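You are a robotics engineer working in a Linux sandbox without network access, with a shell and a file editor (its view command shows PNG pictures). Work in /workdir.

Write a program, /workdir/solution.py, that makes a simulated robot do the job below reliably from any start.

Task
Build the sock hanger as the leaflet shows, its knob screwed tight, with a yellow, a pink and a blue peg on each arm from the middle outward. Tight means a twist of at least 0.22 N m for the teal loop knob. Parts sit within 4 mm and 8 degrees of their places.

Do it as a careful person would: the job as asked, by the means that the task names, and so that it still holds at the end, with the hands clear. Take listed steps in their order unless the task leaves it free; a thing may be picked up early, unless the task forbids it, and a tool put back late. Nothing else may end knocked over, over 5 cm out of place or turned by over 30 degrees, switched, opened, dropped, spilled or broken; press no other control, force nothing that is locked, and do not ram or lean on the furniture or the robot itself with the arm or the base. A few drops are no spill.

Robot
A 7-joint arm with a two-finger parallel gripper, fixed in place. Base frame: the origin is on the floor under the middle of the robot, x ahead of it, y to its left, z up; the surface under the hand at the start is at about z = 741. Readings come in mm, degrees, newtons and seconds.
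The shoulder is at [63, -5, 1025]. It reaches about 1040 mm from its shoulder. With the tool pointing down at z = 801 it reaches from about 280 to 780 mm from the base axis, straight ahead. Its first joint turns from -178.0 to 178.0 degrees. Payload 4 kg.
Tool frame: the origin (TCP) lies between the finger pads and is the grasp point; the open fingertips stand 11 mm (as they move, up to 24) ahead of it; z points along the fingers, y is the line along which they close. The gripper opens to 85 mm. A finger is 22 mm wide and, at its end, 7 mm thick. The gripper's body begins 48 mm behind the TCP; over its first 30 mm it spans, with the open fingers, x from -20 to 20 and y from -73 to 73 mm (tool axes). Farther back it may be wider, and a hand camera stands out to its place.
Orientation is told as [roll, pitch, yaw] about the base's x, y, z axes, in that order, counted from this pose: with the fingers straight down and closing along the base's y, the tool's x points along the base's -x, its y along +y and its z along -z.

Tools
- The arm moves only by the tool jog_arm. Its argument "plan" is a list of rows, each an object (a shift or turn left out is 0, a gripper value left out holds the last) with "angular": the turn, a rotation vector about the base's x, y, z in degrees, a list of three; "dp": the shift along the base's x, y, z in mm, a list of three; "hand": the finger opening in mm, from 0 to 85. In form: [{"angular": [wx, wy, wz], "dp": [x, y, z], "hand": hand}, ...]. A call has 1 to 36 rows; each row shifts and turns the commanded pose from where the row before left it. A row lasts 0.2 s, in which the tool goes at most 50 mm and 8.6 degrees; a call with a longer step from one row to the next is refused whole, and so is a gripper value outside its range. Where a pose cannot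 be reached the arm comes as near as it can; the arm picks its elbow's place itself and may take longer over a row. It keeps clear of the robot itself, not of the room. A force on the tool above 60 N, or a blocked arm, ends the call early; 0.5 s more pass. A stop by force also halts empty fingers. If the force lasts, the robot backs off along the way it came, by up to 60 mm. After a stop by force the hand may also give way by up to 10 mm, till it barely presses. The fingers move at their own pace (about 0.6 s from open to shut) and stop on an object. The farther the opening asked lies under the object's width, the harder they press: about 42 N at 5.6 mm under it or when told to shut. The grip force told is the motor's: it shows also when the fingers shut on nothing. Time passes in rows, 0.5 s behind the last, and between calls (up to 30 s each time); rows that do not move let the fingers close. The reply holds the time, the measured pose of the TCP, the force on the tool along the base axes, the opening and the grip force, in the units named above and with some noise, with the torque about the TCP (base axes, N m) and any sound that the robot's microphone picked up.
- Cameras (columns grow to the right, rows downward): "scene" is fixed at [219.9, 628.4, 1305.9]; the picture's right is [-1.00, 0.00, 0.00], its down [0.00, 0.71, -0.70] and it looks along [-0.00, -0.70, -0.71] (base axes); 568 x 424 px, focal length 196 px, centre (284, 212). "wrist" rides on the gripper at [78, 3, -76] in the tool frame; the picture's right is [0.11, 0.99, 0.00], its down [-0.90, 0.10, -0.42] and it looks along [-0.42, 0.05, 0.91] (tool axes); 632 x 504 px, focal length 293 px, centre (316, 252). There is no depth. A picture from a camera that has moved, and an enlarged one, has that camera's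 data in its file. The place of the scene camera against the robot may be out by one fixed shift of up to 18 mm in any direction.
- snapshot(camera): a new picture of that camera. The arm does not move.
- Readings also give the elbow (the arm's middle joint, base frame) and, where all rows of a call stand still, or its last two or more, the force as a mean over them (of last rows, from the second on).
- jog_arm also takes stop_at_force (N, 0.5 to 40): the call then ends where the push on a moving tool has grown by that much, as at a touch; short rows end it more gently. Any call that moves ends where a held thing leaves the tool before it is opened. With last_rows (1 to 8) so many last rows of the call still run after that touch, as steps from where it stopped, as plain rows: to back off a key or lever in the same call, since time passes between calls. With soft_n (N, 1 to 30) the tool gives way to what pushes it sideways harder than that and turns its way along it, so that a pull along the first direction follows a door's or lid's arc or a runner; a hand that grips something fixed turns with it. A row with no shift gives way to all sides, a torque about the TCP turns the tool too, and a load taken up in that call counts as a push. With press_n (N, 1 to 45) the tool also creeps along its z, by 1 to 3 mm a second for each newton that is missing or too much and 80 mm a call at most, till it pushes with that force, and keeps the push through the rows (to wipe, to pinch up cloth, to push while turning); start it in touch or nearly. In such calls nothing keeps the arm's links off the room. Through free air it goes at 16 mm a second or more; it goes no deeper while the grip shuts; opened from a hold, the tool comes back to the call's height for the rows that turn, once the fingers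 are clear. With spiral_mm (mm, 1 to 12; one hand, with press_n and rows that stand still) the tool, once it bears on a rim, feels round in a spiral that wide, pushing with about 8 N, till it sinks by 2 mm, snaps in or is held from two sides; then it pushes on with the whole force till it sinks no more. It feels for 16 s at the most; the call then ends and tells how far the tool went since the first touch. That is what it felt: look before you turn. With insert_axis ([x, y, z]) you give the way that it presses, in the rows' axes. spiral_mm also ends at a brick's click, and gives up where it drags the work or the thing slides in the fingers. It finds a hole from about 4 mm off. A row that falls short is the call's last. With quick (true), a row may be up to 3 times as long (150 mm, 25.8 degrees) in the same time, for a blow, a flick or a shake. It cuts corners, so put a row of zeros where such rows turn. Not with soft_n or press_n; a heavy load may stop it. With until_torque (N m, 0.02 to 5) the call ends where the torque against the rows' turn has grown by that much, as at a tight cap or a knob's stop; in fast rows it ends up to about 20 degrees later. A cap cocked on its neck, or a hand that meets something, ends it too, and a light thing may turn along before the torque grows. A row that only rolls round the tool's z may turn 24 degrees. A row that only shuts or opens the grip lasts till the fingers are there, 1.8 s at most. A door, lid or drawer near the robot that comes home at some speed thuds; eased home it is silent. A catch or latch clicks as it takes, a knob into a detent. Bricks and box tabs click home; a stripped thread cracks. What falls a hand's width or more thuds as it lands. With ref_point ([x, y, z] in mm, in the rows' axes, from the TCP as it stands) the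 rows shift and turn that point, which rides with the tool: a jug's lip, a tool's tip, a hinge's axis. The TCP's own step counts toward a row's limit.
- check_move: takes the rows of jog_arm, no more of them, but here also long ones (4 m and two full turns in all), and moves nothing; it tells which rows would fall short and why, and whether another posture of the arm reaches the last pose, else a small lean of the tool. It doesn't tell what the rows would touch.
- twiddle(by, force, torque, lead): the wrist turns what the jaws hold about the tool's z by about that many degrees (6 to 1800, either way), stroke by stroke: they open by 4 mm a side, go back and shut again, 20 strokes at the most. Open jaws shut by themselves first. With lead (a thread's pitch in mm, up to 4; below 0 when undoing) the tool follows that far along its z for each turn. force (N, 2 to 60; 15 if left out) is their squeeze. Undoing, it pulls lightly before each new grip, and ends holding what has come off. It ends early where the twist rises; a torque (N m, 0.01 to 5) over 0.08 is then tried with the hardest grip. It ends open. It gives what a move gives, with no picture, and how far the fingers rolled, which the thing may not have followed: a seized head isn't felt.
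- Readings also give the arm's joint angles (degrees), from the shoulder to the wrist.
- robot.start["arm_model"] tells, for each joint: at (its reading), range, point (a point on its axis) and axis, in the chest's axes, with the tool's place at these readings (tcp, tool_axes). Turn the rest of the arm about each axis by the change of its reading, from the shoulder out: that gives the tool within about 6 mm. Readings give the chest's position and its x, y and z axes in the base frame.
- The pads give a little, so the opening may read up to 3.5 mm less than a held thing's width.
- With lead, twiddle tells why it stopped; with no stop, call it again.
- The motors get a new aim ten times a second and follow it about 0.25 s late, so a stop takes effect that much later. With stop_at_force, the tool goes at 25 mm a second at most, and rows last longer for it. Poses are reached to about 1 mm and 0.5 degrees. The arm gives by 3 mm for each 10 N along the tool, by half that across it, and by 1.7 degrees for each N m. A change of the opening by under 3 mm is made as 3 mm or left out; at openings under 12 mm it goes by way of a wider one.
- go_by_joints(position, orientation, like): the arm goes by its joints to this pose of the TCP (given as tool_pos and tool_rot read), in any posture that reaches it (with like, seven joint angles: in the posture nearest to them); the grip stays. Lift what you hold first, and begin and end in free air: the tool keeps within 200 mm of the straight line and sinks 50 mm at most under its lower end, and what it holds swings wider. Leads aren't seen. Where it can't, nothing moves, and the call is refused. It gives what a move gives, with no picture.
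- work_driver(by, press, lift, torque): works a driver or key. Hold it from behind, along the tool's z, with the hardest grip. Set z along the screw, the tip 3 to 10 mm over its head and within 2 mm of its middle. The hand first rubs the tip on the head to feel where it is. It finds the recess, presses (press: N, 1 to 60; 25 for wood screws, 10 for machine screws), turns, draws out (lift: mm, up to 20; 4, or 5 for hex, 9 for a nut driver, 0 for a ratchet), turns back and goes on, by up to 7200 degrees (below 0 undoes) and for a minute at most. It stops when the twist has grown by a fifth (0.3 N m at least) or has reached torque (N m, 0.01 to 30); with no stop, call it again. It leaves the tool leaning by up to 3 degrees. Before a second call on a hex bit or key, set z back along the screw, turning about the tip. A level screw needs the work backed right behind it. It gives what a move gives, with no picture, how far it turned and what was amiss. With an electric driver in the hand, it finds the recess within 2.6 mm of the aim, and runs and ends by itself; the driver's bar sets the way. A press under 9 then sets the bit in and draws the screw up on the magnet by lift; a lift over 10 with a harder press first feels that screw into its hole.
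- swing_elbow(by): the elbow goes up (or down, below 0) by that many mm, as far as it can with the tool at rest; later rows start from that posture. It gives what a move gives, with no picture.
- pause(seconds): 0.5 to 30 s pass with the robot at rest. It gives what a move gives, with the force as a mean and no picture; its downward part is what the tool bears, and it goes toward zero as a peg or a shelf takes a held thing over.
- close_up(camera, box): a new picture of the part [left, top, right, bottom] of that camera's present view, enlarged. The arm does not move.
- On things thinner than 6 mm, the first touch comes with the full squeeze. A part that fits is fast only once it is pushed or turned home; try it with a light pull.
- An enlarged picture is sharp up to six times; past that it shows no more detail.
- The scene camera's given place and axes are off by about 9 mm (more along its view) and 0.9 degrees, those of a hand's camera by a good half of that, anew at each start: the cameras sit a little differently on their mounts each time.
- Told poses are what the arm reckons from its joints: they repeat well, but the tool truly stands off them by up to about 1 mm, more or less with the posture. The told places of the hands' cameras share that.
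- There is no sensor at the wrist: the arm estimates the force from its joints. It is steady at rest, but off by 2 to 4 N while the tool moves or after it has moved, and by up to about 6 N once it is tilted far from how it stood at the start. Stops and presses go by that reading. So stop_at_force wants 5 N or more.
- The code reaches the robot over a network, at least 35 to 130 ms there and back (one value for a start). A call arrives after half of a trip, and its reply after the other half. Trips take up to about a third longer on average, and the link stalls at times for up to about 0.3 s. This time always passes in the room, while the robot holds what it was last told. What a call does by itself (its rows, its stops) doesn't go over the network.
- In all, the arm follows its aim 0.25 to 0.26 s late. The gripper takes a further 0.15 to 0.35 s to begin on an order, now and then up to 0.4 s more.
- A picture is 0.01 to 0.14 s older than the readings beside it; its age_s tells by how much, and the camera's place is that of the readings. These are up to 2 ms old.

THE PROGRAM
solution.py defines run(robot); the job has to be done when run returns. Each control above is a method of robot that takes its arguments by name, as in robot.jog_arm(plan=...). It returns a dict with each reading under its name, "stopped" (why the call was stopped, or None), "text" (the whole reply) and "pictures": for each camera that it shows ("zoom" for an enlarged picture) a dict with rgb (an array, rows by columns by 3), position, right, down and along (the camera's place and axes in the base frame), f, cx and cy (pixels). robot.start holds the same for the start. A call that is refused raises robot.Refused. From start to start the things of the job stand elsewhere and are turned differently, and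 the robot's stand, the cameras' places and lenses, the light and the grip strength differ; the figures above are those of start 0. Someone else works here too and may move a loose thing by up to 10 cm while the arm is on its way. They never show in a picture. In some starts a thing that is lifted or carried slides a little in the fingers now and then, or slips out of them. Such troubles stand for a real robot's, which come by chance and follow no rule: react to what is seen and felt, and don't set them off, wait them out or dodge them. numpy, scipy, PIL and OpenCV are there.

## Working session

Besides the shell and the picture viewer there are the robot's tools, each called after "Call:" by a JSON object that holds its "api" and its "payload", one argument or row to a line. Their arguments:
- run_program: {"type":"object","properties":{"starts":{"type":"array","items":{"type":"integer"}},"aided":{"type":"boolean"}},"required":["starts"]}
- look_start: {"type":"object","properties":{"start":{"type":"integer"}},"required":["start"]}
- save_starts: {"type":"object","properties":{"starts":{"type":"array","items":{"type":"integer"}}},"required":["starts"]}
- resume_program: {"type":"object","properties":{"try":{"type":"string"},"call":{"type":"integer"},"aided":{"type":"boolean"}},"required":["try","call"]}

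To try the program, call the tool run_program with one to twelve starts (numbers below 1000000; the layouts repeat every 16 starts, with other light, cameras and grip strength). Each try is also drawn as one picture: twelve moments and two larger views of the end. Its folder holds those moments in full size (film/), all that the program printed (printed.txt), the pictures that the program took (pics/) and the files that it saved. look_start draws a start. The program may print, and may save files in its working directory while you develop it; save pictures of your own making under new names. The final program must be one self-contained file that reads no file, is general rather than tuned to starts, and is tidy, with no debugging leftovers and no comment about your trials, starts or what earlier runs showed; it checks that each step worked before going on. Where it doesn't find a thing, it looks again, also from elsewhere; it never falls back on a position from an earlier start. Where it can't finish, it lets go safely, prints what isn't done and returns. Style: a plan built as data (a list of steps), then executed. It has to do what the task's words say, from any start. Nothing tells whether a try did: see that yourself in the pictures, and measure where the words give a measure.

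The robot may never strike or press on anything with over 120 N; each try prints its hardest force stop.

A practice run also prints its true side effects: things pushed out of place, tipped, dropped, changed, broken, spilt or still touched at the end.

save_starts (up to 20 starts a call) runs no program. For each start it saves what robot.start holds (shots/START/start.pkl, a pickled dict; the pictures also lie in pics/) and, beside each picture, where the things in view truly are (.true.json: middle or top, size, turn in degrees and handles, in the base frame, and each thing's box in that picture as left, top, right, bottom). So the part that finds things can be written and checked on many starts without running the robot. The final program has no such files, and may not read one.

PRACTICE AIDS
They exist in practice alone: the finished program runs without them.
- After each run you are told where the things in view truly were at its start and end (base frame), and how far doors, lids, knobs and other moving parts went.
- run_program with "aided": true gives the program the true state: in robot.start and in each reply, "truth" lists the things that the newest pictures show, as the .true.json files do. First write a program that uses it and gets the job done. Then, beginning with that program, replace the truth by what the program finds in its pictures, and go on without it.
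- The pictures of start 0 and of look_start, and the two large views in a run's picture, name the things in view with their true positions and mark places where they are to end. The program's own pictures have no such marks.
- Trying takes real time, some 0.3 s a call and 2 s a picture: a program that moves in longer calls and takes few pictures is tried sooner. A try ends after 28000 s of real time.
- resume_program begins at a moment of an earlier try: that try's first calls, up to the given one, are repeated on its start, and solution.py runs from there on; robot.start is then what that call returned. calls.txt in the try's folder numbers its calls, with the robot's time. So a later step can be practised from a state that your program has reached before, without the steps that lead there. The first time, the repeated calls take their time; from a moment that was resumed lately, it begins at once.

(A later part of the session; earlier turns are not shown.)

```bash
cd /workdir && cat src/40_arm.py src/50_pilot.py src/60_scout.py
```

```text
# ---------------------------------------------------------------- the arm

EMPTY = 4.0
GIVE = 0.3


def tool_frame(reading):
    return pose(Rotation.from_euler("xyz", reading["tool_rot"], degrees=True).as_matrix(), reading["tool_pos"]) @ DOWN


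def lean_and_spin(frame):
    """Splits a tool orientation into a spin about the vertical and a lean away from it."""
    lean = swing(-UP, frame[:3, 2])
    return turn_between(np.eye(4), lean), bearing((inverse(lean) @ frame @ DOWN)[:3, 0])


class Reach:
    """An elbow-up model of the arm, for judging poses before the robot is asked."""

    def __init__(self, start):
        model = start["arm_model"]
        base, shoulder, _, elbow, _, wrist, _ = np.array(model["point"])
        self.shoulder = np.array([base[0], base[1], shoulder[2]]) + start["chest position"]
        self.upper = np.linalg.norm(elbow - shoulder)
        self.fore = np.linalg.norm(wrist - elbow)
        self.hand = np.linalg.norm(model["tcp"] - wrist)

    def wrist(self, frame):
        return frame[:3, 3] - self.hand * frame[:3, 2] - self.shoulder

    def outward(self, point):
        return unit((point - self.shoulder) * (1, 1, 0))

    def joints(self, frame):
        wrist = self.wrist(frame)
        bend = np.arccos(np.clip((wrist @ wrist - self.upper ** 2 - self.fore ** 2) / (2 * self.upper * self.fore), -1, 1))
        pitch = (np.arctan2(np.hypot(*wrist[:2]), wrist[2])
                 + np.arctan2(self.upper * np.sin(bend), self.fore + self.upper * np.cos(bend)))
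        rest = turn(y=-np.degrees(pitch)) @ turn(z=-bearing(wrist)) @ frame
        return np.degrees([np.arctan2(wrist[1], wrist[0]), pitch - bend, 0, bend, -np.arctan2(rest[1, 2], rest[0, 2]),
                           np.arccos(np.clip(rest[2, 2], -1, 1)), np.arctan2(rest[2, 1], rest[2, 0])])

    def strain(self, frame):
        """Zero for a comfortable pose, growing toward the joints' ends, infinite beyond them."""
        bend, twist, flex, roll = self.joints(frame)[3:]
        shares = np.array([(36 - bend) / 20, (bend - 122) / 18, (abs(twist) - 70) / 50,
                           (35 - flex) / 20, (flex - 102) / 11, (abs(roll) - 140) / 32])
        return np.inf if shares.max() > 1 else np.sum(np.maximum(shares, 0) ** 2)

    def drawn_in(self, frame):
        """The frame, moved level toward the shoulder as far as the arm's length demands."""
        wrist = self.wrist(frame)
        excess = np.hypot(*wrist[:2]) - np.sqrt((0.99 * (self.upper + self.fore)) ** 2 - wrist[2] ** 2)
        return shift(*(-max(excess, 0) * unit(wrist * (1, 1, 0)))) @ frame

    def winding(self, frame, joints):
        """The tool's spin, counted with the full turn that these joint angles stand for."""
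        rough = bearing(self.wrist(frame)) + 0.7 * joints[4] + joints[6] - 180
        return rough + wrap(lean_and_spin(frame)[1] - rough)

    def line(self, start, goal, spin=None, step=40.0):
        """Frames, one a row, from start to goal; spin is the turn about the vertical on the way."""
        (lean, first), (last_lean, last) = lean_and_spin(start), lean_and_spin(goal)
        spin = wrap(last - first) if spin is None else spin
        rows = int(max(gap(start, goal)[0] / step, (abs(spin) + np.linalg.norm(last_lean - lean)) / 8)) + 1
        return [shift(*(start[:3, 3] + share * (goal - start)[:3, 3])) @ turn(*(lean + share * (last_lean - lean)))
                @ turn(z=first + share * spin) @ DOWN for share in np.arange(1, rows + 1) / rows]


class Arm:
    """The robot's controls in terms of frames, and its wrist camera."""

    def __init__(self, robot):
        self.robot = robot
        self.reading = robot.start
        self.held = None
        self.reach = Reach(robot.start)
        self.lens = View(robot.snapshot(camera="wrist")["pictures"]["wrist"])
        self.mount = inverse(self.frame) @ self.lens.told
        self.fix = np.eye(4)
        self.balance = np.ones(3)

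    @property
    def frame(self):
        return tool_frame(self.reading)

    @property
    def opening(self):
        return self.reading["opening"]

    @property
    def force(self):
        return np.array(self.reading.get("mean force", self.reading["ft_force"]))

    @property
    def wound_up(self):
        """Whether the elbow has drifted far to one side."""
        return abs(self.reading["joint angles"][2]) > 40

    def load(self, frame):
        """What the fingers hold, as a list, with the tool at that frame."""
        return [self.held.at(frame @ self.held.frame)] if self.held else []

    def do(self, control, **arguments):
        try:
            self.reading = getattr(self.robot, control)(**arguments)
        except self.robot.Refused as refusal:
            raise Trouble(f"{control} was refused: {refusal}") from None
        if self.held and self.opening < EMPTY:
            lost, self.held = self.held, None
            raise Trouble(f"the {lost.kind} slipped out of the fingers")
        return self.reading

    def rows(self, frames):
        rows, here = [], self.frame
        for frame in frames:
            distance, degrees = gap(here, frame)
            parts = int(max(distance / 49, degrees / 8.5)) + 1
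            rows += parts * [{"dp": ((frame - here)[:3, 3] / parts).tolist(),
                              "angular": (turn_between(here, frame) / parts).tolist()}]
            here = frame
        return rows

    def follow(self, frames, **options):
        """Goes through the frames and settles; gives the reason if the robot stopped short."""
        rows = self.rows(frames) + [{}, {}]
        for first in range(0, len(rows), 36):
            if self.do("jog_arm", plan=rows[first:first + 36], **options)["stopped"]:
                break
        return self.reading["stopped"]

    def slide(self, goal, step=40.0, **options):
        return self.follow(self.reach.line(self.frame, goal, step=step), **options)

    def creep(self, goal, force=7.0):
        """Moves slowly to the goal; tells whether it got there without meeting anything."""
        way, free = unit((goal - self.frame)[:3, 3]), self.force
        for _ in range(2):
            if not self.slide(goal, 5, stop_at_force=force):
                return True
            note("  creep stop", gap(self.frame, goal), free, self.force, self.reading["ft_force"])  #D
            if (free - self.force) @ way > 0.7 * force:
                break
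        return False

    def press(self, floor, free):
        """Pushes down, at most to the floor, till nothing yields any more; then takes the push off."""
        push = 0.0
        for _ in range(40):
            height = self.frame[2, 3]
            self.follow([shift(z=-1.2) @ self.frame])
            push, sunk = (self.force - free)[2], height - self.frame[2, 3]
            if push > 16 or (push > 8 and sunk < 0.6) or self.frame[2, 3] < floor:
                break
        note("  pressed", _, self.frame[2, 3] - floor, push)  #D
        self.follow([shift(z=GIVE * push) @ self.frame])

    def spin_to(self, goal):
        """The turn about the vertical that leads to the goal within the wrist's range."""
        return self.reach.winding(goal, self.reach.joints(goal)) - self.reach.winding(self.frame, self.reading["joint angles"])

    def by_joints(self, goal):
        """Goes to the goal, if the robot finds a way, and ends with the elbow up."""
        orientation = Rotation.from_matrix((goal @ DOWN)[:3, :3]).as_euler("xyz", degrees=True)
        with contextlib.suppress(self.robot.Refused):
            self.reading = self.robot.go_by_joints(position=goal[:3, 3].tolist(), orientation=orientation.tolist(),
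                                                   like=self.reach.joints(goal).tolist())
        note("  by joints", self.reading["joint angles"], self.reach.joints(goal), REC.log[-1][2].get("refused"))  #D

    def grip(self, opening):
        self.do("jog_arm", plan=[{"hand": float(np.clip(opening, 0, 85))}, {}, {}])

    def vantage(self, frame):
        """The camera of the whole picture with the tool at that frame."""
        view = copy.copy(self.lens)
        view.frame = frame @ self.mount @ self.fix
        view.blockers = [Thing("fingers", finger_shape(round(self.opening)), frame)] + self.load(frame)
        return view

    def look(self, points=None, margin=8.0):
        """A picture, enlarged to the given points with a margin in mm round them."""
        whole = self.vantage(self.frame)
        middle, size = whole.size / 2, whole.size
        if points is not None:
            pixels = np.clip(whole.project(points), 0, whole.size)
            border = margin * whole.focus / max(carry(inverse(whole.frame), points)[:, 2].min(), 80)
            size = whole.size * np.clip(((np.ptp(pixels, axis=0) + 2 * border) / whole.size).max(), 1 / 6, 1)
            middle = np.clip((pixels.min(0) + pixels.max(0)) / 2, size / 2, whole.size - size / 2)
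        corners = np.r_[middle - size / 2, middle + size / 2].round().astype(int).tolist()
        view = View(self.robot.close_up(camera="wrist", box=corners)["pictures"]["zoom"], self.fix, self.balance)
        view.tool = view.told @ inverse(self.mount)
        view.blockers = self.vantage(view.tool).blockers
        return view
# ---------------------------------------------------------------- getting about

CRUISE, HEADROOM = 255.0, 80.0


class Pilot:
    """Takes the hand, and what it holds, through the scene without touching anything."""

    def __init__(self, arm, scene):
        self.arm, self.scene, self.reach = arm, scene, arm.reach

    def moving(self, frame):
        return [hand_at(frame, self.arm.opening)] + self.arm.load(frame)

    def room(self, frame):
        return min(self.scene.clearance(thing) for thing in self.moving(frame))

    def path(self, *corners, spin=None):
        legs = (self.reach.line(start, end, spin) for start, end in zip(corners, corners[1:]))
        return [corners[0]] + [self.reach.drawn_in(frame) for frame in itertools.chain(*legs)]

    def risk(self, frames):
        """Zero for a way that is easy on the joints and keeps well clear, infinite for one that may touch."""
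        ends = [(frame[:3, 3], self.room(frame)) for frame in (frames[0], frames[-1])]
        squeeze = 0
        for frame in itertools.chain(*(self.reach.line(a, b, step=14) for a, b in zip(frames, frames[1:]))):
            room = self.room(frame)
            needed, wished = (min(most, *(there - 2 + slope * np.linalg.norm(frame[:3, 3] - end) for end, there in ends))
                              for most, slope in ((4, 0.01), (22, 0.2)))
            if room < needed:
                return np.inf
            squeeze = max(squeeze, wished - room)
        return squeeze / 8 + 2 * any(self.reach.strain(frame) == np.inf for frame in frames[3:])

    def safest(self, paths):
        path = cheapest([(rank / 10, frames) for rank, frames in enumerate(paths)], self.risk)
        if not path:
            raise Trouble("there is no clear way for the hand")
        return path

    def climb(self, start):
        """The way from a frame up to where all that moves is higher than the hanger."""
        rise = self.scene.table + CRUISE - min(thing.bottom for thing in self.moving(start))
        if rise < 5:
            return [start]
        heading = bearing(-start[:3, 2])
        steps = [np.zeros(3), -50 * start[:3, 2]]
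        steps += [carry(turn(z=heading + side), (length, 0, 5)) for length in (45, 90) for side in (0, -60, 60, -120, 120, 180)]
        return self.safest(self.path(start, shift(*step) @ start, shift(*step[:2], max(rise, step[2])) @ start)
                           for step in steps)

    def near(self, goal):
        distance, degrees = gap(self.arm.frame, goal)
        return distance < 15 and degrees < 4

    def go(self, frames, strict=True):
        if len(frames) > 1:
            stopped = self.arm.follow(frames[1:])
            if stopped:
                raise Trouble(f"the arm was stopped: {stopped}")
            if strict and not self.near(frames[-1]):
                raise Trouble("the arm does not get where it is sent")

    def rise(self):
        self.go(self.climb(self.arm.frame))

    def hover(self, goal):
        """Goes to a safe height over the goal; by the joints, high up, if the straight way winds the arm up."""
        self.rise()
        start, end = self.arm.frame, self.climb(goal)[-1]
        spin, paths = self.arm.spin_to(end), []
        for extra in (0, 40, 80, 130, 180):
            up, over = (self.reach.drawn_in(shift(z=extra) @ frame) for frame in (start, end))
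            paths.append(self.path(start, up)[:-1] + self.path(up, over, spin=spin) + self.path(over, end)[1:])
        self.go(self.safest(paths), strict=False)
        if self.arm.wound_up or not self.near(end):
            self.go(self.path(self.arm.frame, shift(z=HEADROOM) @ self.arm.frame), strict=False)
            self.arm.by_joints(self.reach.drawn_in(shift(z=HEADROOM) @ end))
            self.go(self.path(self.arm.frame, end))

    def travel(self, goal):
        descent = self.climb(goal)[::-1]
        distance, degrees = gap(self.arm.frame, descent[0])
        if distance > 5 or degrees > 2:
            self.hover(goal)
        self.go(descent)

    def viewpoints(self, middle, distance, spins):
        """Tool frames whose camera has the point in the clear part of its picture."""
        sight = np.array([-0.17, 0, 0.985])
        for lean, side, spin in itertools.product(range(-30, 61, 15), range(-40, 41, 20), spins):
            frame = turn(z=bearing(self.reach.outward(middle))) @ turn(side, -lean) @ turn(z=spin) @ DOWN
            yield shift(*middle - carry(frame, distance * sight + self.arm.mount[:3, 3])) @ frame, carry(frame, sight)

    def look_at(self, points, distance, earlier=(), spins=range(60, 301, 30), but=()):
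        """Takes a picture of the points, from another side than the earlier views."""
        middle, options = points.mean(0), []
        for frame, sight in self.viewpoints(middle, distance, spins):
            cost = 2 * self.reach.strain(frame) + (angle(sight, -UP) / 35) ** 2
            if cost < np.inf:
                cost += gap(self.arm.frame, frame)[0] / 500 + abs(self.arm.spin_to(frame)) / 250
                cost += sum(4 * np.exp(-(angle(sight, middle - view.eye) / 24) ** 2) for view in earlier)
                options.append((cost, frame))

        def hidden(frame):
            if self.room(frame) < 20:
                return np.inf
            return 6 * np.mean(~self.arm.vantage(frame).shows(points, self.scene.things(*but)))

        frame = cheapest(options, hidden)
        if frame is None:
            raise Trouble("the camera cannot get a view")
        self.travel(frame)
        return self.arm.look(points)


def cheapest(options, surcharge):
    """The option, of (cost, option) pairs, that costs least with its slow-to-reckon surcharge."""
    lowest, choice = np.inf, None
    for cost, option in sorted(options, key=lambda pair: pair[0]):
        if cost >= lowest:
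            break
        cost += surcharge(option)
        if cost < lowest:
            lowest, choice = cost, option
    return choice
# ---------------------------------------------------------------- finding things

KIT = {"arm": 4, "cover": 1, "knob": 1, **dict.fromkeys(PEGS, 4)}
SWEEPS = [(520, (70, 47, 24, 1)), (440, (-50, -25, 0, 25, 50, 75))]


class Scout:
    """Looks about and keeps the scene up to date."""

    def __init__(self, pilot):
        self.pilot, self.arm, self.scene = pilot, pilot.arm, pilot.scene
        self.overviews = []

    def survey(self):
        """Finds the stand, the leaflet, the rack and the tray, with the parts on them."""
        self.arm.grip(85)
        wanted = {"leaflet": self.find_leaflet, "rack": self.find_rack, "tray": self.find_tray}
        for radius, bearings in SWEEPS:
            for heading in bearings:
                self.pilot.travel(shift(*self.arm.reach.shoulder[:2], self.scene.table + 390) @ turn(z=heading)
                                  @ shift(radius) @ turn(y=-10) @ turn(z=-90) @ DOWN)
                self.overviews.append(self.arm.look())
            try:
                if not self.scene.hanger:
                    self.find_stand()
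                for name, finder in wanted.items():
                    if name not in self.scene.fixtures:
                        self.scene.fixtures[name] = finder()
                return
            except Trouble as trouble:
                print(f"Looking again, as {trouble}.")
        raise Trouble("the kit was not found")

    def find_stand(self):
        """Finds the stand and, on it, the camera's seat and colour cast and the kit's size."""
        arm, scene = self.arm, self.scene
        sightings = [(view, find_hub(view, (*view.eye[:2], ROUGH_TABLE + HUB_HEIGHT), 330)) for view in self.overviews]
        if not any(hub for _, hub in sightings):
            raise Trouble("the stand is not in sight")
        top, close = best(hub for _, hub in sightings if hub).frame[:3, 3], []
        for spin, distance in ((270, 210), (270, 270), (200, 210), (90, 210), (90, 270), (150, 240), (230, 240)):
            close.append(self.pilot.look_at(top + circle(55, 0), distance, close, [spin]))
            sightings = [pair for pair in sightings + [(close[-1], find_hub(close[-1], top, 70))] if pair[1]]
            if sum(view in close for view, _ in sightings) >= 5:
                fix, hub, scale, sway = calibrate(sightings)
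                if sway < 1.5 and abs(scale - 1) < 0.1:
                    break
        else:
            raise Trouble("the views of the stand do not agree")
        scene.hanger = {"stand": Thing("stand", stand_shape(scale), hub),
                        "foot": Thing("foot", foot_shape(scale), hub @ shift(z=-scale * HUB_HEIGHT))}
        scene.table, scene.scale, scene.kinds = hub[2, 3] - scale * HUB_HEIGHT, scale, kinds_of(scale)
        for view in close:
            view.correct(fix, 1)
        white = np.median(colours_at(carry(hub, scale * circle(HUB_RADIUS - 3, 0)), close), axis=0)
        arm.fix, arm.balance = fix, white.mean() / white
        for view in self.overviews:
            view.correct(fix, arm.balance)

    def find_leaflet(self):
        leaflet = find_leaflet(self.overviews, np.r_[self.scene.stand.middle[:2], self.scene.table])
        if leaflet.quality < 0.5:
            raise Trouble("the leaflet is not in sight")
        return leaflet

    def under(self, view):
        return np.r_[view.eye[:2], self.scene.table]

    def find_rack(self):
        def likeliest(racks, views):
            return max(racks, key=lambda rack: 8 * rack.quality + len(scene.pegs_on(rack, views)))

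        scene = self.scene
        racks = [rack for view in self.overviews for rack in scene.mats("rack", [view], self.under(view), 420)]
        if racks:
            rack = likeliest(racks, self.overviews)
            views = self.two_views(rack.middle + 35 * UP, 160)
            rack = likeliest([fit(rack.at(rack.frame @ shift(x)), views, ON_TABLE, 8) for x in range(-96, 97, 8)], views)
            pegs = scene.pegs_on(rack, views)
            note("rack", rack.frame, rack.quality, len(pegs))  #D
            if len(pegs) > 8:
                scene.loose += pegs
                return rack
        raise Trouble("the rack of pegs is not in sight")

    def find_tray(self):
        scene = self.scene
        arms = [fit(guess, [view]) for view in self.overviews
                for guess in scene.spots("arm", [view], self.under(view), 380)[:12]]
        if not arms or best(arms).quality < 0.4:
            raise Trouble("the arms are not in sight")
        middle = np.median([arm.middle for arm in arms if arm.quality > 0.75 * best(arms).quality], axis=0)
        middle += 35 * self.arm.reach.outward(middle)
        views = self.two_views(middle, 220)
        for name in ("arm", "cover", "knob"):
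            self.take_stock(name, views, middle, 260)
        trays = scene.mats("tray", views, middle, 260)
        if not trays or best(trays).quality < 0.5:
            raise Trouble("the tray is not in sight")
        return best(trays)

    def two_views(self, middle, radius):
        views = []
        for _ in range(2):
            views.append(self.pilot.look_at(middle + circle(radius, 0, 16), 170 + 0.85 * radius, views,
                                            but=self.scene.loose))
        return views

    def missing(self, name):
        return KIT[name] - sum(thing.kind == name for thing in self.scene.things() + self.arm.load(self.arm.frame))

    def take_stock(self, name, views, middle, half):
        """Notes the parts of a kind that the views show, with a closer look at doubtful ones."""
        scene = self.scene
        for part in scene.find(name, views, middle, half):
            if not self.missing(name):
                break
            if part.quality < 0.8:
                closer = self.two_views(part.middle, part.radius + 15)
                part = best([part] + scene.find(name, closer, part.middle, part.radius + 40))
            note("stock", name, part.frame, part.quality)  #D
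            if part.quality > 0.6:
                scene.loose.append(part)

    def restock(self, near):
        """Looks round a point, then elsewhere, till every part of the kit is accounted for."""
        scene = self.scene
        tray, rack = (scene.fixtures[name].middle for name in ("tray", "rack"))
        low = [np.r_[place[:2], scene.table + 20] for place in (near, scene.stand.middle, tray, rack, *near + circle(210, 0, 6))]
        for middle in low[:4] + [scene.stand.middle + 45 * UP, rack + 77 * UP] + low[4:]:
            try:
                views = self.two_views(middle, 170)
            except Trouble:
                continue
            for part in list(scene.loose):
                core, others = carry(part.frame, part.shape.core), scene.things(part)
                if not hangs(part) and all(view.shows(core, others).mean() > 0.5 for view in views):
                    seen = scene.refit(part, views, (6, 6, 6, 6, 6, 6))
                    part.frame = seen.frame
                    if seen.quality < 0.6:
                        scene.loose.remove(part)
            for peg in scene.pegs_on(scene.fixtures["rack"], views):
                known = any(np.linalg.norm(peg.middle - part.middle) < 15 for part in scene.loose)
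                if self.missing(peg.kind) and not known and scene.refit(peg, views, HANGING).quality > 0.55:
                    scene.loose.append(peg)
            for name in filter(self.missing, KIT):
                self.take_stock(name, views, middle, 200)
            if not any(map(self.missing, KIT)):
                return

    def check_hanger(self, glance=False):
        """Makes sure of where the hanger stands; tells whether it has been moved.

        A glance is skipped where the camera has no good view of it.
        """
        scene, before = self.scene, self.scene.stand.frame
        points = np.vstack([carry(thing.frame, thing.shape.case.points) for thing in scene.hanger.values()])
        if glance and self.arm.vantage(self.arm.frame).shows(scene.hanger["foot"].points).mean() < 0.6:
            return False
        seen = scene.fit_hanger(before, [self.arm.look(points)])
        note("  hanger", inverse(before) @ seen.frame, seen.quality)  #D
        if seen.quality > 0.6 and glance:
            return False
        for _ in range(2):
            if seen.quality < 0.6:
                seen = scene.find_hanger(self.two_views(before[:3, 3], 260))
                note("  hanger sought", inverse(before) @ seen.frame, seen.quality)  #D
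        if seen.quality < 0.5:
            raise Trouble("the stand is not in sight")
        scene.move_hanger(seen.frame)
        return max(gap(before, seen.frame)) > 3
```

```bash
cd /workdir && cat src/70_handler.py
```

```text
# ---------------------------------------------------------------- taking and putting

BACK = 55.0
FIRM = 15.0
IN_HAND = (3, 0.7, 0.7, 1.5, 6, 0.5)


@dataclass(eq=False)
class Move:
    """A part, a grip on it and the frame that it is to get."""
    part: Thing
    grip: Grip
    goal: np.ndarray


class Planner:
    """Chooses grips that are in reach and clear of the surroundings at both ends of a move."""

    def __init__(self, reach, scene):
        self.reach, self.scene = reach, scene

    def lift_of(self, part):
        return self.scene.scale * SHANK_LENGTH + 8 if hangs(part) else 35

    def free_way(self, tool, opening, *but):
        return all(self.scene.clearance(hand_at(tool @ shift(z=-back), opening), *but) > 0.7 for back in (0, 25, BACK))

    def play(self, part, grip):
        """The widest gap beside each finger with which the hand gets to that grip, or 0."""
        tool = part.frame @ grip.frame
        lifted = (hand_at(shift(z=share * self.lift_of(part)) @ tool, grip.width) for share in (0, 0.5, 1))
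        if (any(self.scene.clearance(hand, part) < 0.7 for hand in lifted)
                or part.clearance(hand_at(tool, grip.width + 14)) < 1):
            return 0
        return next((play for play in (10, 7, 5, 3.5, 2.5) if self.free_way(tool, grip.width + 3 * play, part)), 0)

    def drop(self, move):
        """How far over its goal the part must be let go for the fingers to stay clear."""
        return next((drop for drop in (1, 2.5, 5, 8, 11)
                     if self.free_way(shift(z=drop) @ move.goal @ move.grip.frame, move.grip.width + 12, move.part)), np.inf)

    def effort(self, tool):
        low = self.reach.strain(tool) if tool[2, 2] < 0.1 else np.inf
        return max(low, self.reach.strain(shift(z=60) @ tool)) if low < np.inf else low

    def choose(self, parts, goals, onward=lambda move: 0):
        """The easiest move of one of the parts to one of the goals, or None."""
        def surcharge(move):
            gaps = play(move.part, move.grip)
            cost = (10 - gaps) / 6 + self.drop(move) / 10 if gaps else np.inf
            return cost + onward(move) if cost < np.inf else cost

        play, options = functools.cache(self.play), []
        for part in parts:
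            for grip in self.scene.kinds[part.kind].grips:
                tool = part.frame @ grip.frame
                cost = grip.cost + self.effort(tool) if tool[2, 2] < -0.4 else np.inf
                if cost < np.inf:
                    options += [(cost + self.effort(goal @ grip.frame), Move(part, grip, goal)) for goal in goals]
        return cheapest(options, surcharge)

    def redirect(self, move, goals):
        """The move with the same grip to the easiest of the goals, or None."""
        return cheapest([(self.effort(goal @ move.grip.frame), Move(move.part, move.grip, goal)) for goal in goals],
                        lambda other: self.drop(other) / 10)

    def vacant_hooks(self, part):
        hooks = self.scene.hooks(self.scene.fixtures["rack"]) if part.kind in PEGS else []
        return [hook @ turn(z=spin) for hook in hooks for spin in (0, 180)
                if self.scene.clearance(part.at(hook), part, self.scene.fixtures["rack"]) > 3]

    def resting_places(self, part):
        """Where the part, only turned about the vertical, has room to lie on the tray."""
        frames = []
        for y, yaw in itertools.product((-55, 0, 55), range(0, 360, 30)):
            spot = carry(self.scene.fixtures["tray"].frame, ((WALL_NEAR + WALL_FAR) / 2, y, 0))
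            level = shift(*spot) @ turn(z=yaw) @ shift(*-part.middle[:2], -part.bottom) @ part.frame
            heights = (shift(z=height) @ level for height in (1, 5, WALL_HEIGHT + 2))
            frames += itertools.islice((frame for frame in heights if self.scene.clearance(part.at(frame), part) > 0.3), 1)
        return frames

    def stopover(self, part, goals):
        """A move after which the part can be gripped anew for one of the goals, or None."""
        @functools.cache
        def onward(number):
            move = self.choose([part.at(stops[number])], goals)
            return self.effort(move.part.frame @ move.grip.frame) if move else 10

        stops = self.vacant_hooks(part) + ([] if hangs(part) else self.resting_places(part))
        numbers = {id(stop): number for number, stop in enumerate(stops)}
        self.scene.loose.remove(part)
        move = self.choose([part], stops, lambda move: onward(numbers[id(move.goal)]))
        self.scene.loose.append(part)
        return move


class Handler:
    """Picks parts up and puts them down."""

    def __init__(self, scout):
        self.scout, self.pilot, self.arm, self.scene = scout, scout.pilot, scout.arm, scout.scene
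        self.planner = Planner(self.arm.reach, self.scene)
        self.move = None

    def reach_for(self, part, grip, slack):
        """Brings the open fingers round a part, after a last look at it."""
        arm = self.arm
        near = arm.reach.drawn_in(part.frame @ grip.frame @ shift(z=-BACK))
        self.pilot.rise()
        arm.grip(grip.width + 2 * self.planner.play(part, grip))
        self.pilot.hover(near)
        if self.scout.check_hanger(glance=True):
            raise Trouble("the stand has been moved")
        self.pilot.travel(near)
        seen = self.scene.locate(part, [arm.look(part.points, 15)], slack, circle(5, 0, 6))
        note("  seen", inverse(part.frame) @ seen.frame, seen.quality)  #D
        if seen.quality < 0.5:
            if part in self.scene.loose:
                self.scene.loose.remove(part)
            raise Trouble(f"the {part.kind} is no longer where it was")
        part.frame = seen.frame
        tool = part.frame @ grip.frame
        arm.slide(tool @ shift(z=-32))
        if not all(arm.creep(tool @ shift(z=-left)) for left in (18, 4, 0)) and gap(arm.frame, tool)[0] > 3:
            self.back_off()
            raise Trouble(f"the fingers met something on their way to the {part.kind}")

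    def take(self, move):
        arm, part, grip, self.move = self.arm, move.part, move.grip, move
        note("take", part.kind, part.frame, "grip", grip.frame, grip.width, grip.cost, self.planner.play(part, grip))  #D
        self.reach_for(part, grip, HANGING if hangs(part) else (5, 5, 0.7, 2.5, 2.5, 5))
        arm.grip(0)
        note("  shut", arm.opening, inverse(part.frame @ grip.frame) @ arm.frame, arm.force)  #D
        self.scene.loose.remove(part)
        if abs(arm.opening - grip.width) > 4:
            self.let_go(max(arm.opening, grip.width))
            raise Trouble(f"the fingers did not get the {part.kind}")
        arm.held = part.at(inverse(arm.frame) @ part.frame)
        arm.held.frame[1, 3] = inverse(grip.frame)[1, 3]
        arm.slide(shift(z=self.planner.lift_of(part)) @ arm.frame, 10)
        note("  lifted", arm.opening, arm.force, arm.reading["stopped"])  #D

    def view_held(self, points):
        """Measures how the part sits in the fingers, in a picture that also shows the points."""
        def slipped(tilt, sag):
            guess = held.at(shift(z=-sag) @ pads @ turn(y=tilt) @ inverse(pads) @ held.frame)
            return fit(guess, [view], IN_HAND, 3, self.scene.things(), view.tool)

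        arm = self.arm
        view = arm.look(np.vstack([arm.load(arm.frame)[0].points, points]))
        held = view.blockers.pop()
        pads = view.tool @ shift(z=fingertip(arm.opening) - 7)
        seen = slipped(0, 0)
        if seen.quality < 0.75:
            other = best(slipped(tilt, sag) for tilt in (0, -7, 7, -15, 15) for sag in (0, 3, 7))
            seen = other if other.quality > seen.quality + 0.15 else seen
        note("  held", inverse(held.frame) @ seen.frame, seen.quality, arm.opening)  #D
        if seen.quality < 0.4:
            raise Trouble(f"the {held.kind} sits askew in the fingers")
        view.blockers.append(seen)
        arm.held = held.at(inverse(view.tool) @ seen.frame)
        return view

    def line_up(self, host, seat):
        """Measures the held part and its host in one picture."""
        scene, view = self.scene, self.view_held(carry(host.frame @ seat, circle(40, 0)))
        if host is scene.stand:
            seen = scene.fit_hanger(host.frame, [view])
            note("  host", inverse(host.frame) @ seen.frame, seen.quality)  #D
            if seen.quality > 0.6:
                scene.move_hanger(seen.frame)
        elif host.kind == "arm":
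            seen = scene.refit(host, [view], (3, 3, 0.1, 0.2, 0.2, 2))
            note("  host", inverse(host.frame) @ seen.frame, seen.quality)  #D
            if seen.quality > 0.6:
                host.frame = seen.frame

    def put(self, host, seats, depth):
        """Lowers the held part by depth into the handiest of the host's seats and lets go; gives that seat."""
        def aim():
            move = self.planner.redirect(self.move, [host.frame @ seat for seat in seats])
            if not move:
                raise Trouble(f"the {arm.held.kind} cannot be set in with this grip")
            return inverse(host.frame) @ move.goal, self.planner.drop(move)

        def tool(height):
            return shift(z=max(height, drop)) @ host.frame @ seat @ inverse(arm.held.frame)

        arm, moved, snug = self.arm, True, host.kind == "arm"
        while moved:
            seat, drop = aim()
            self.pilot.hover(tool(depth + 16))
            moved = self.scout.check_hanger(glance=host in self.scene.fixtures.values())
        self.pilot.travel(tool(depth + 16))
        for _ in range(3):
            for height in (7, 3):
                self.line_up(host, seat)
                arm.creep(tool(depth + height))
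            free = arm.force
            for height in sorted({max(drop, stage) for stage in (depth + 1, depth - 3, depth - 8, drop)}, reverse=True):
                force = FIRM if snug and height == drop else 7
                blocked = not arm.creep(tool(height), force) or (arm.force - free)[2] > force - 1
                note("  at", height, inverse(host.frame @ seat) @ arm.frame @ arm.held.frame, arm.force - free, blocked, arm.reading.get("sound"))  #D
                if blocked:
                    break
            if snug and height == drop:
                arm.press(tool(0)[2, 3] - drop - 2.5, free)
            if (arm.frame - tool(0))[2, 3] < max(3, depth - 15):
                self.let_go(self.move.grip.width)
                return seat
            arm.slide(tool(depth + 10), 10)
        raise Trouble(f"the {arm.held.kind} does not go in")

    def push_home(self, part, home):
        """Presses a part that stands proud down with the shut fingers."""
        def blocked(push):
            return 0 if all(self.planner.free_way(frame @ push.frame, 0, part) for frame in (part.frame, home)) else np.inf

        arm = self.arm
        push = cheapest([(push.cost + self.planner.effort(home @ push.frame), push)
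                         for push in self.scene.kinds[part.kind].pushes], blocked)
        if not push:
            raise Trouble(f"the hand has no room over the {part.kind}")
        tool, proud = part.frame @ push.frame, (part.frame - home)[2, 3]
        self.pilot.rise()
        arm.grip(0)
        self.pilot.hover(shift(z=20) @ tool)
        if not self.scout.check_hanger():
            self.pilot.travel(shift(z=20) @ tool)
            free = arm.force
            arm.creep(shift(z=min(3 - proud, 0)) @ tool, FIRM)
            arm.press(tool[2, 3] - proud - 2.5, free)
            arm.slide(shift(z=20) @ tool, 15)
            part.frame = home

    def put_aside(self, move):
        """Sets the held part down at the move's goal in the rack or on the tray."""
        part = move.part.at(move.goal)
        in_rack = hangs(part) and self.scene.fixtures["rack"].clearance(part) < 0
        host = self.scene.fixtures["rack" if in_rack else "tray"]
        self.put(host, [inverse(host.frame) @ move.goal], in_rack * self.scene.scale * SHANK_LENGTH)

    def unload(self):
        """Sets down what the fingers still hold."""
        for part in self.arm.load(self.arm.frame):
            move = (self.planner.redirect(self.move, self.planner.vacant_hooks(part))
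                    or self.planner.redirect(self.move, self.planner.resting_places(part)))
            if not move:
                raise Trouble(f"there is no room to set the {part.kind} down")
            self.put_aside(move)

    def back_off(self):
        self.arm.slide(self.arm.reach.drawn_in(self.arm.frame @ shift(z=-BACK)), 15)

    def let_go(self, width):
        self.arm.held = None
        self.arm.grip(width + 10)
        self.back_off()
```

```bash
cd /workdir && cat src/80_builder.py; ls runs/019_start2
```

```text
# ---------------------------------------------------------------- the plan

TIGHT = 0.22
THREAD_PITCH = 1.25


@dataclass(frozen=True)
class Place:
    """Where a part belongs on its host, and how deep it goes in."""
    name: str
    kind: str
    host: str
    depth: float
    x: float = 0.0
    z: float = 0.0
    yaw: float = 0.0

    def seat(self, scale):
        return turn(z=self.yaw) @ shift(scale * self.x, 0, scale * self.z)


@dataclass(frozen=True)
class Step:
    """A method of the builder, with the places that it concerns."""
    title: str
    action: str
    places: tuple = ()


SOCKETS = tuple(Place(f"arm {side + 1}", "arm", "stand", TENON_DEPTH, SOCKET_OFFSET, yaw=90 * side) for side in range(4))
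COVER = Place("cover", "cover", "stand", STUD_HEIGHT - BAR_HEIGHT, z=BAR_HEIGHT)
KNOB_STARTED = Place("knob", "knob", "stand", KNOB_LEAD_IN, z=STUD_HEIGHT - KNOB_LEAD_IN)
KNOB = Place("knob", "knob", "stand", 0, z=BAR_HEIGHT + COVER_HEIGHT)
SLOTS = [tuple(Place(f"{peg} on {socket.name}", peg, socket.name, SHANK_LENGTH, SLOT_FIRST + rank * SLOT_PITCH, BAR_HEIGHT)
               for socket in SOCKETS) for rank, peg in enumerate(PEGS)]

PLAN = [
    Step("find the kit", "survey"),
    Step("set the four arms into the hub", "mount", SOCKETS),
    Step("lay the cover on the arms", "mount", (COVER,)),
    Step("set the knob on the stud", "mount", (KNOB_STARTED,)),
    Step("screw the knob tight", "tighten", (*SOCKETS, COVER, KNOB)),
    Step("hang a yellow peg in each inner slot", "mount", SLOTS[0]),
    Step("hang a pink peg in each middle slot", "mount", SLOTS[1]),
    Step("hang a blue peg in each outer slot", "mount", SLOTS[2]),
    Step("check the whole hanger", "review", (*SOCKETS, COVER, KNOB, *itertools.chain(*SLOTS))),
]


def surely_tight(twists):
    """Whether the latest torque readings lie above the mark by more than their noise explains."""
    return any(np.mean(twists[-count:]) - 0.42 / np.sqrt(count) > TIGHT for count in range(3, len(twists) + 1))


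class Builder:
    """Carries out the steps of the plan."""

    def __init__(self, robot):
        self.arm, self.scene = Arm(robot), Scene()
        self.pilot = Pilot(self.arm, self.scene)
        self.scout = Scout(self.pilot)
        self.handler = Handler(self.scout)
        self.planner = self.handler.planner
        self.clamped = False

    def perform(self, step):
        """Does a step; after a mishap it takes stock and tries again, as long as it gets on."""
        mishaps = []
        while True:
            try:
                if mishaps and step.places:
                    self.recover(step.places)
                return getattr(self, step.action)(*step.places)
            except Trouble as trouble:
                mishaps.append(len(self.scene.hanger))
                if mishaps.count(mishaps[-1]) > 5:
                    raise
                print(f"Trying again to {step.title}, as {trouble}.")

    def recover(self, places):
        self.handler.unload()
        near = self.arm.frame[:3, 3]
        self.step_back()
        empty = [place for place in places if place.name not in self.scene.hanger and self.scout.missing(place.kind)]
        views = self.view_hanger() if empty else []
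        for place in empty:
            part = self.sighting(place, views)
            if part and self.scout.missing(place.kind):
                self.scene.hanger[place.name] = part
                self.inspect(place, views)
        self.scout.restock(near)

    def survey(self):
        self.scout.survey()
        note("scale", self.scene.scale * 100, "table", self.scene.table, "fix", self.arm.fix)  #D

    def home(self, place):
        return self.scene.hanger[place.host].frame @ place.seat(self.scene.scale)

    def mount(self, *places):
        """Fills those places that are empty."""
        def awkward(part):
            return part.frame[2, 2] < 0.7 or np.linalg.norm((part.middle - scene.stand.middle)[:2]) < 200

        scene, name = self.scene, places[0].kind
        spins = [turn(z=spin) for spin in scene.kinds[name].spins]
        for _ in range(len(places) + 5):
            empty = [place for place in places if place.name not in scene.hanger]
            if not empty:
                return
            save_state(self.scout, name)  #D
            parts = [part for part in scene.loose if part.kind == name]
            for part in parts:
                part.frame = scene.rested(part.frame, part)
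            goals = [self.home(place) @ spin for place in empty for spin in spins]
            move = self.planner.choose(filter(awkward, parts), goals) or self.planner.choose(parts, goals)
            if not move:
                self.shift_for_grip(parts, goals)
                continue
            place = min(empty, key=lambda place: gap(self.home(place), move.goal)[0])
            host = scene.hanger[place.host]
            self.handler.take(move)
            seat = self.handler.put(host, [place.seat(scene.scale) @ spin for spin in spins], scene.scale * place.depth)
            scene.hanger[place.name] = move.part.at(host.frame @ seat)
            self.inspect(place, [self.arm.look(scene.hanger[place.name].points, 15)])
        raise Trouble(f"no grip suits the {name}")

    def shift_for_grip(self, parts, goals):
        """Lays one of the parts down anew, so that it can be gripped as the goals require."""
        move = next(filter(None, (self.planner.stopover(part, goals) for part in parts)), None)
        if not move:
            raise Trouble("the part is out of the hand's reach" if parts else "a part is missing")
        note("STOPOVER", move.goal)  #D
        self.handler.take(move)
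        self.handler.put_aside(move)
        self.scout.restock(move.goal[:3, 3])

    def sighting(self, place, views):
        """The part that the views show in its place or part way in, or None."""
        scene = self.scene
        part = scene.hanger.get(place.name, Thing(place.kind, scene.kinds[place.kind].shape, self.home(place)))
        seen = scene.locate(part, views, (2, 2, 2, 3, 3, 5), [rise * UP for rise in np.arange(5, place.depth - 8, 6)])
        note("  sighting", place.name, inverse(self.home(place)) @ seen.frame, seen.quality)  #D
        return seen if seen.quality > 0.5 else None

    def seated(self, place, part):
        """Whether the part sits in its place; arms and cover lie a little askew till they are clamped."""
        home, spins = self.home(place), self.scene.kinds[place.kind].spins
        skews = [gap(home @ turn(z=spin), part.frame)[1] for spin in spins]
        skew = angle(home[:3, 2], part.frame[:3, 2]) if len(spins) > 2 else min(skews)
        leeway = 2.7 if place.kind in PEGS else 4 if self.clamped else 6
        return np.linalg.norm(part.middle - part.at(home).middle) < leeway and skew < 8

    def inspect(self, place, views):
        """Makes sure that a part sits in its place, with a closer look and a push if need be."""
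        scene, part = self.scene, self.scene.hanger[place.name]
        seen = self.sighting(place, views)
        for closer in range(3):
            if seen and self.seated(place, seen) and (closer or seen.quality > 0.65):
                break
            if closer:
                if not seen or not hangs(seen):
                    break
                part.frame = seen.frame
                self.handler.push_home(part, self.home(place))
            self.step_back()
            seen = self.sighting(place, self.scout.two_views(part.middle, part.radius + 10))
        part.frame = (seen or part).frame
        if not seen or not self.seated(place, seen):
            del scene.hanger[place.name]
            scene.loose += [part] if seen else []
            raise Trouble(f"the {place.name} is not in its place")

    def step_back(self):
        self.pilot.rise()
        self.arm.grip(85)
        self.scout.check_hanger()

    def view_hanger(self):
        views = self.scout.two_views(self.scene.stand.frame[:3, 3], 180)
        seen = self.scene.fit_hanger(self.scene.stand.frame, views)
        if seen.quality > 0.6:
            self.scene.move_hanger(seen.frame)
        return views

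    def tighten(self, *clamped):
        """Runs the knob down its thread, then turns it on by small steps till the twist is enough."""
        arm, scene, knob = self.arm, self.scene, self.scene.hanger["knob"]
        save_state(self.scout, "tighten")  #D
        knob.frame = shift(*scene.stand.frame[:2, 3], knob.frame[2, 3]) @ turn(z=bearing(knob.frame[:3, 0]))
        upright = [grip for grip in scene.kinds["knob"].grips if grip.frame[2, 2] < -0.999]
        grip = cheapest([(abs(arm.reach.joints(knob.frame @ grip.frame)[6] - 60), grip) for grip in upright],
                        lambda grip: 0 if self.planner.play(knob, grip) else np.inf)
        if not grip:
            raise Trouble("the hand has no room over the knob")
        self.handler.reach_for(knob, grip, (1, 1, 1, 0.01, 0.01, 10))
        twists = []
        if any(arm.do("twiddle", by=720, force=20, torque=0.1, lead=THREAD_PITCH)["stopped"] for _ in range(6)):
            arm.follow(arm.reach.line(arm.frame, pose((knob.frame @ grip.frame)[:3, :3], arm.frame[:3, 3]),
                                      arm.spin_to(knob.frame @ grip.frame)))
            arm.grip(0)
            while len(twists) < 80 and not surely_tight(twists):
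                twists.append(arm.do("jog_arm", plan=[{"angular": [0, 0, -2]}, {}, {}])["wrist_torque"][2])
        note("twists", np.array(twists), arm.force)  #D
        self.handler.let_go(grip.width)
        self.pilot.rise()
        arm.grip(85)
        for place in clamped if twists else ():
            scene.hanger[place.name].frame = self.home(place)
        self.scout.check_hanger()
        views = self.view_hanger()
        knob.frame = best(fit(knob.at(knob.frame @ turn(z=yaw)), views, (1, 1, 3, 1, 1, 15), 3, scene.things(knob))
                          for yaw in range(0, 180, 20)).frame
        if not surely_tight(twists):
            raise Trouble("the knob does not get tight")
        self.clamped = True
        for place in clamped:
            self.inspect(place, views)

    def review(self, *places):
        """Looks the hanger over, after hanging up any peg that has come off."""
        for place in places:
            self.mount(place)
        self.step_back()
        views = self.view_hanger()
        for place in places:
            self.inspect(place, views)

    def stand_clear(self):
        self.handler.unload()
        self.pilot.rise()
        self.arm.grip(85)
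        self.arm.slide(self.arm.reach.drawn_in(shift(z=60) @ self.arm.frame))


def run(robot):
    builder, steps = Builder(robot), list(PLAN)
    try:
        while steps:
            builder.perform(steps[0])
            steps.pop(0)
        print("The hanger is built.")
    except Trouble as trouble:
        print(f"Stopped, as {trouble}. Not done: {'; '.join(step.title for step in steps)}.")
    try:
        builder.stand_clear()
    except Trouble as trouble:
        print(f"The hand is not clear, as {trouble}.")
calls.txt
film
film.png
log.pkl
out.txt
pics
printed.txt
solution.py
state144.pkl
state181.pkl
state219.pkl
state239.pkl
state275.pkl
state306.pkl
state317.pkl
state327.pkl
state337.pkl
state347.pkl
state357.pkl
state51.pkl
state78.pkl
```

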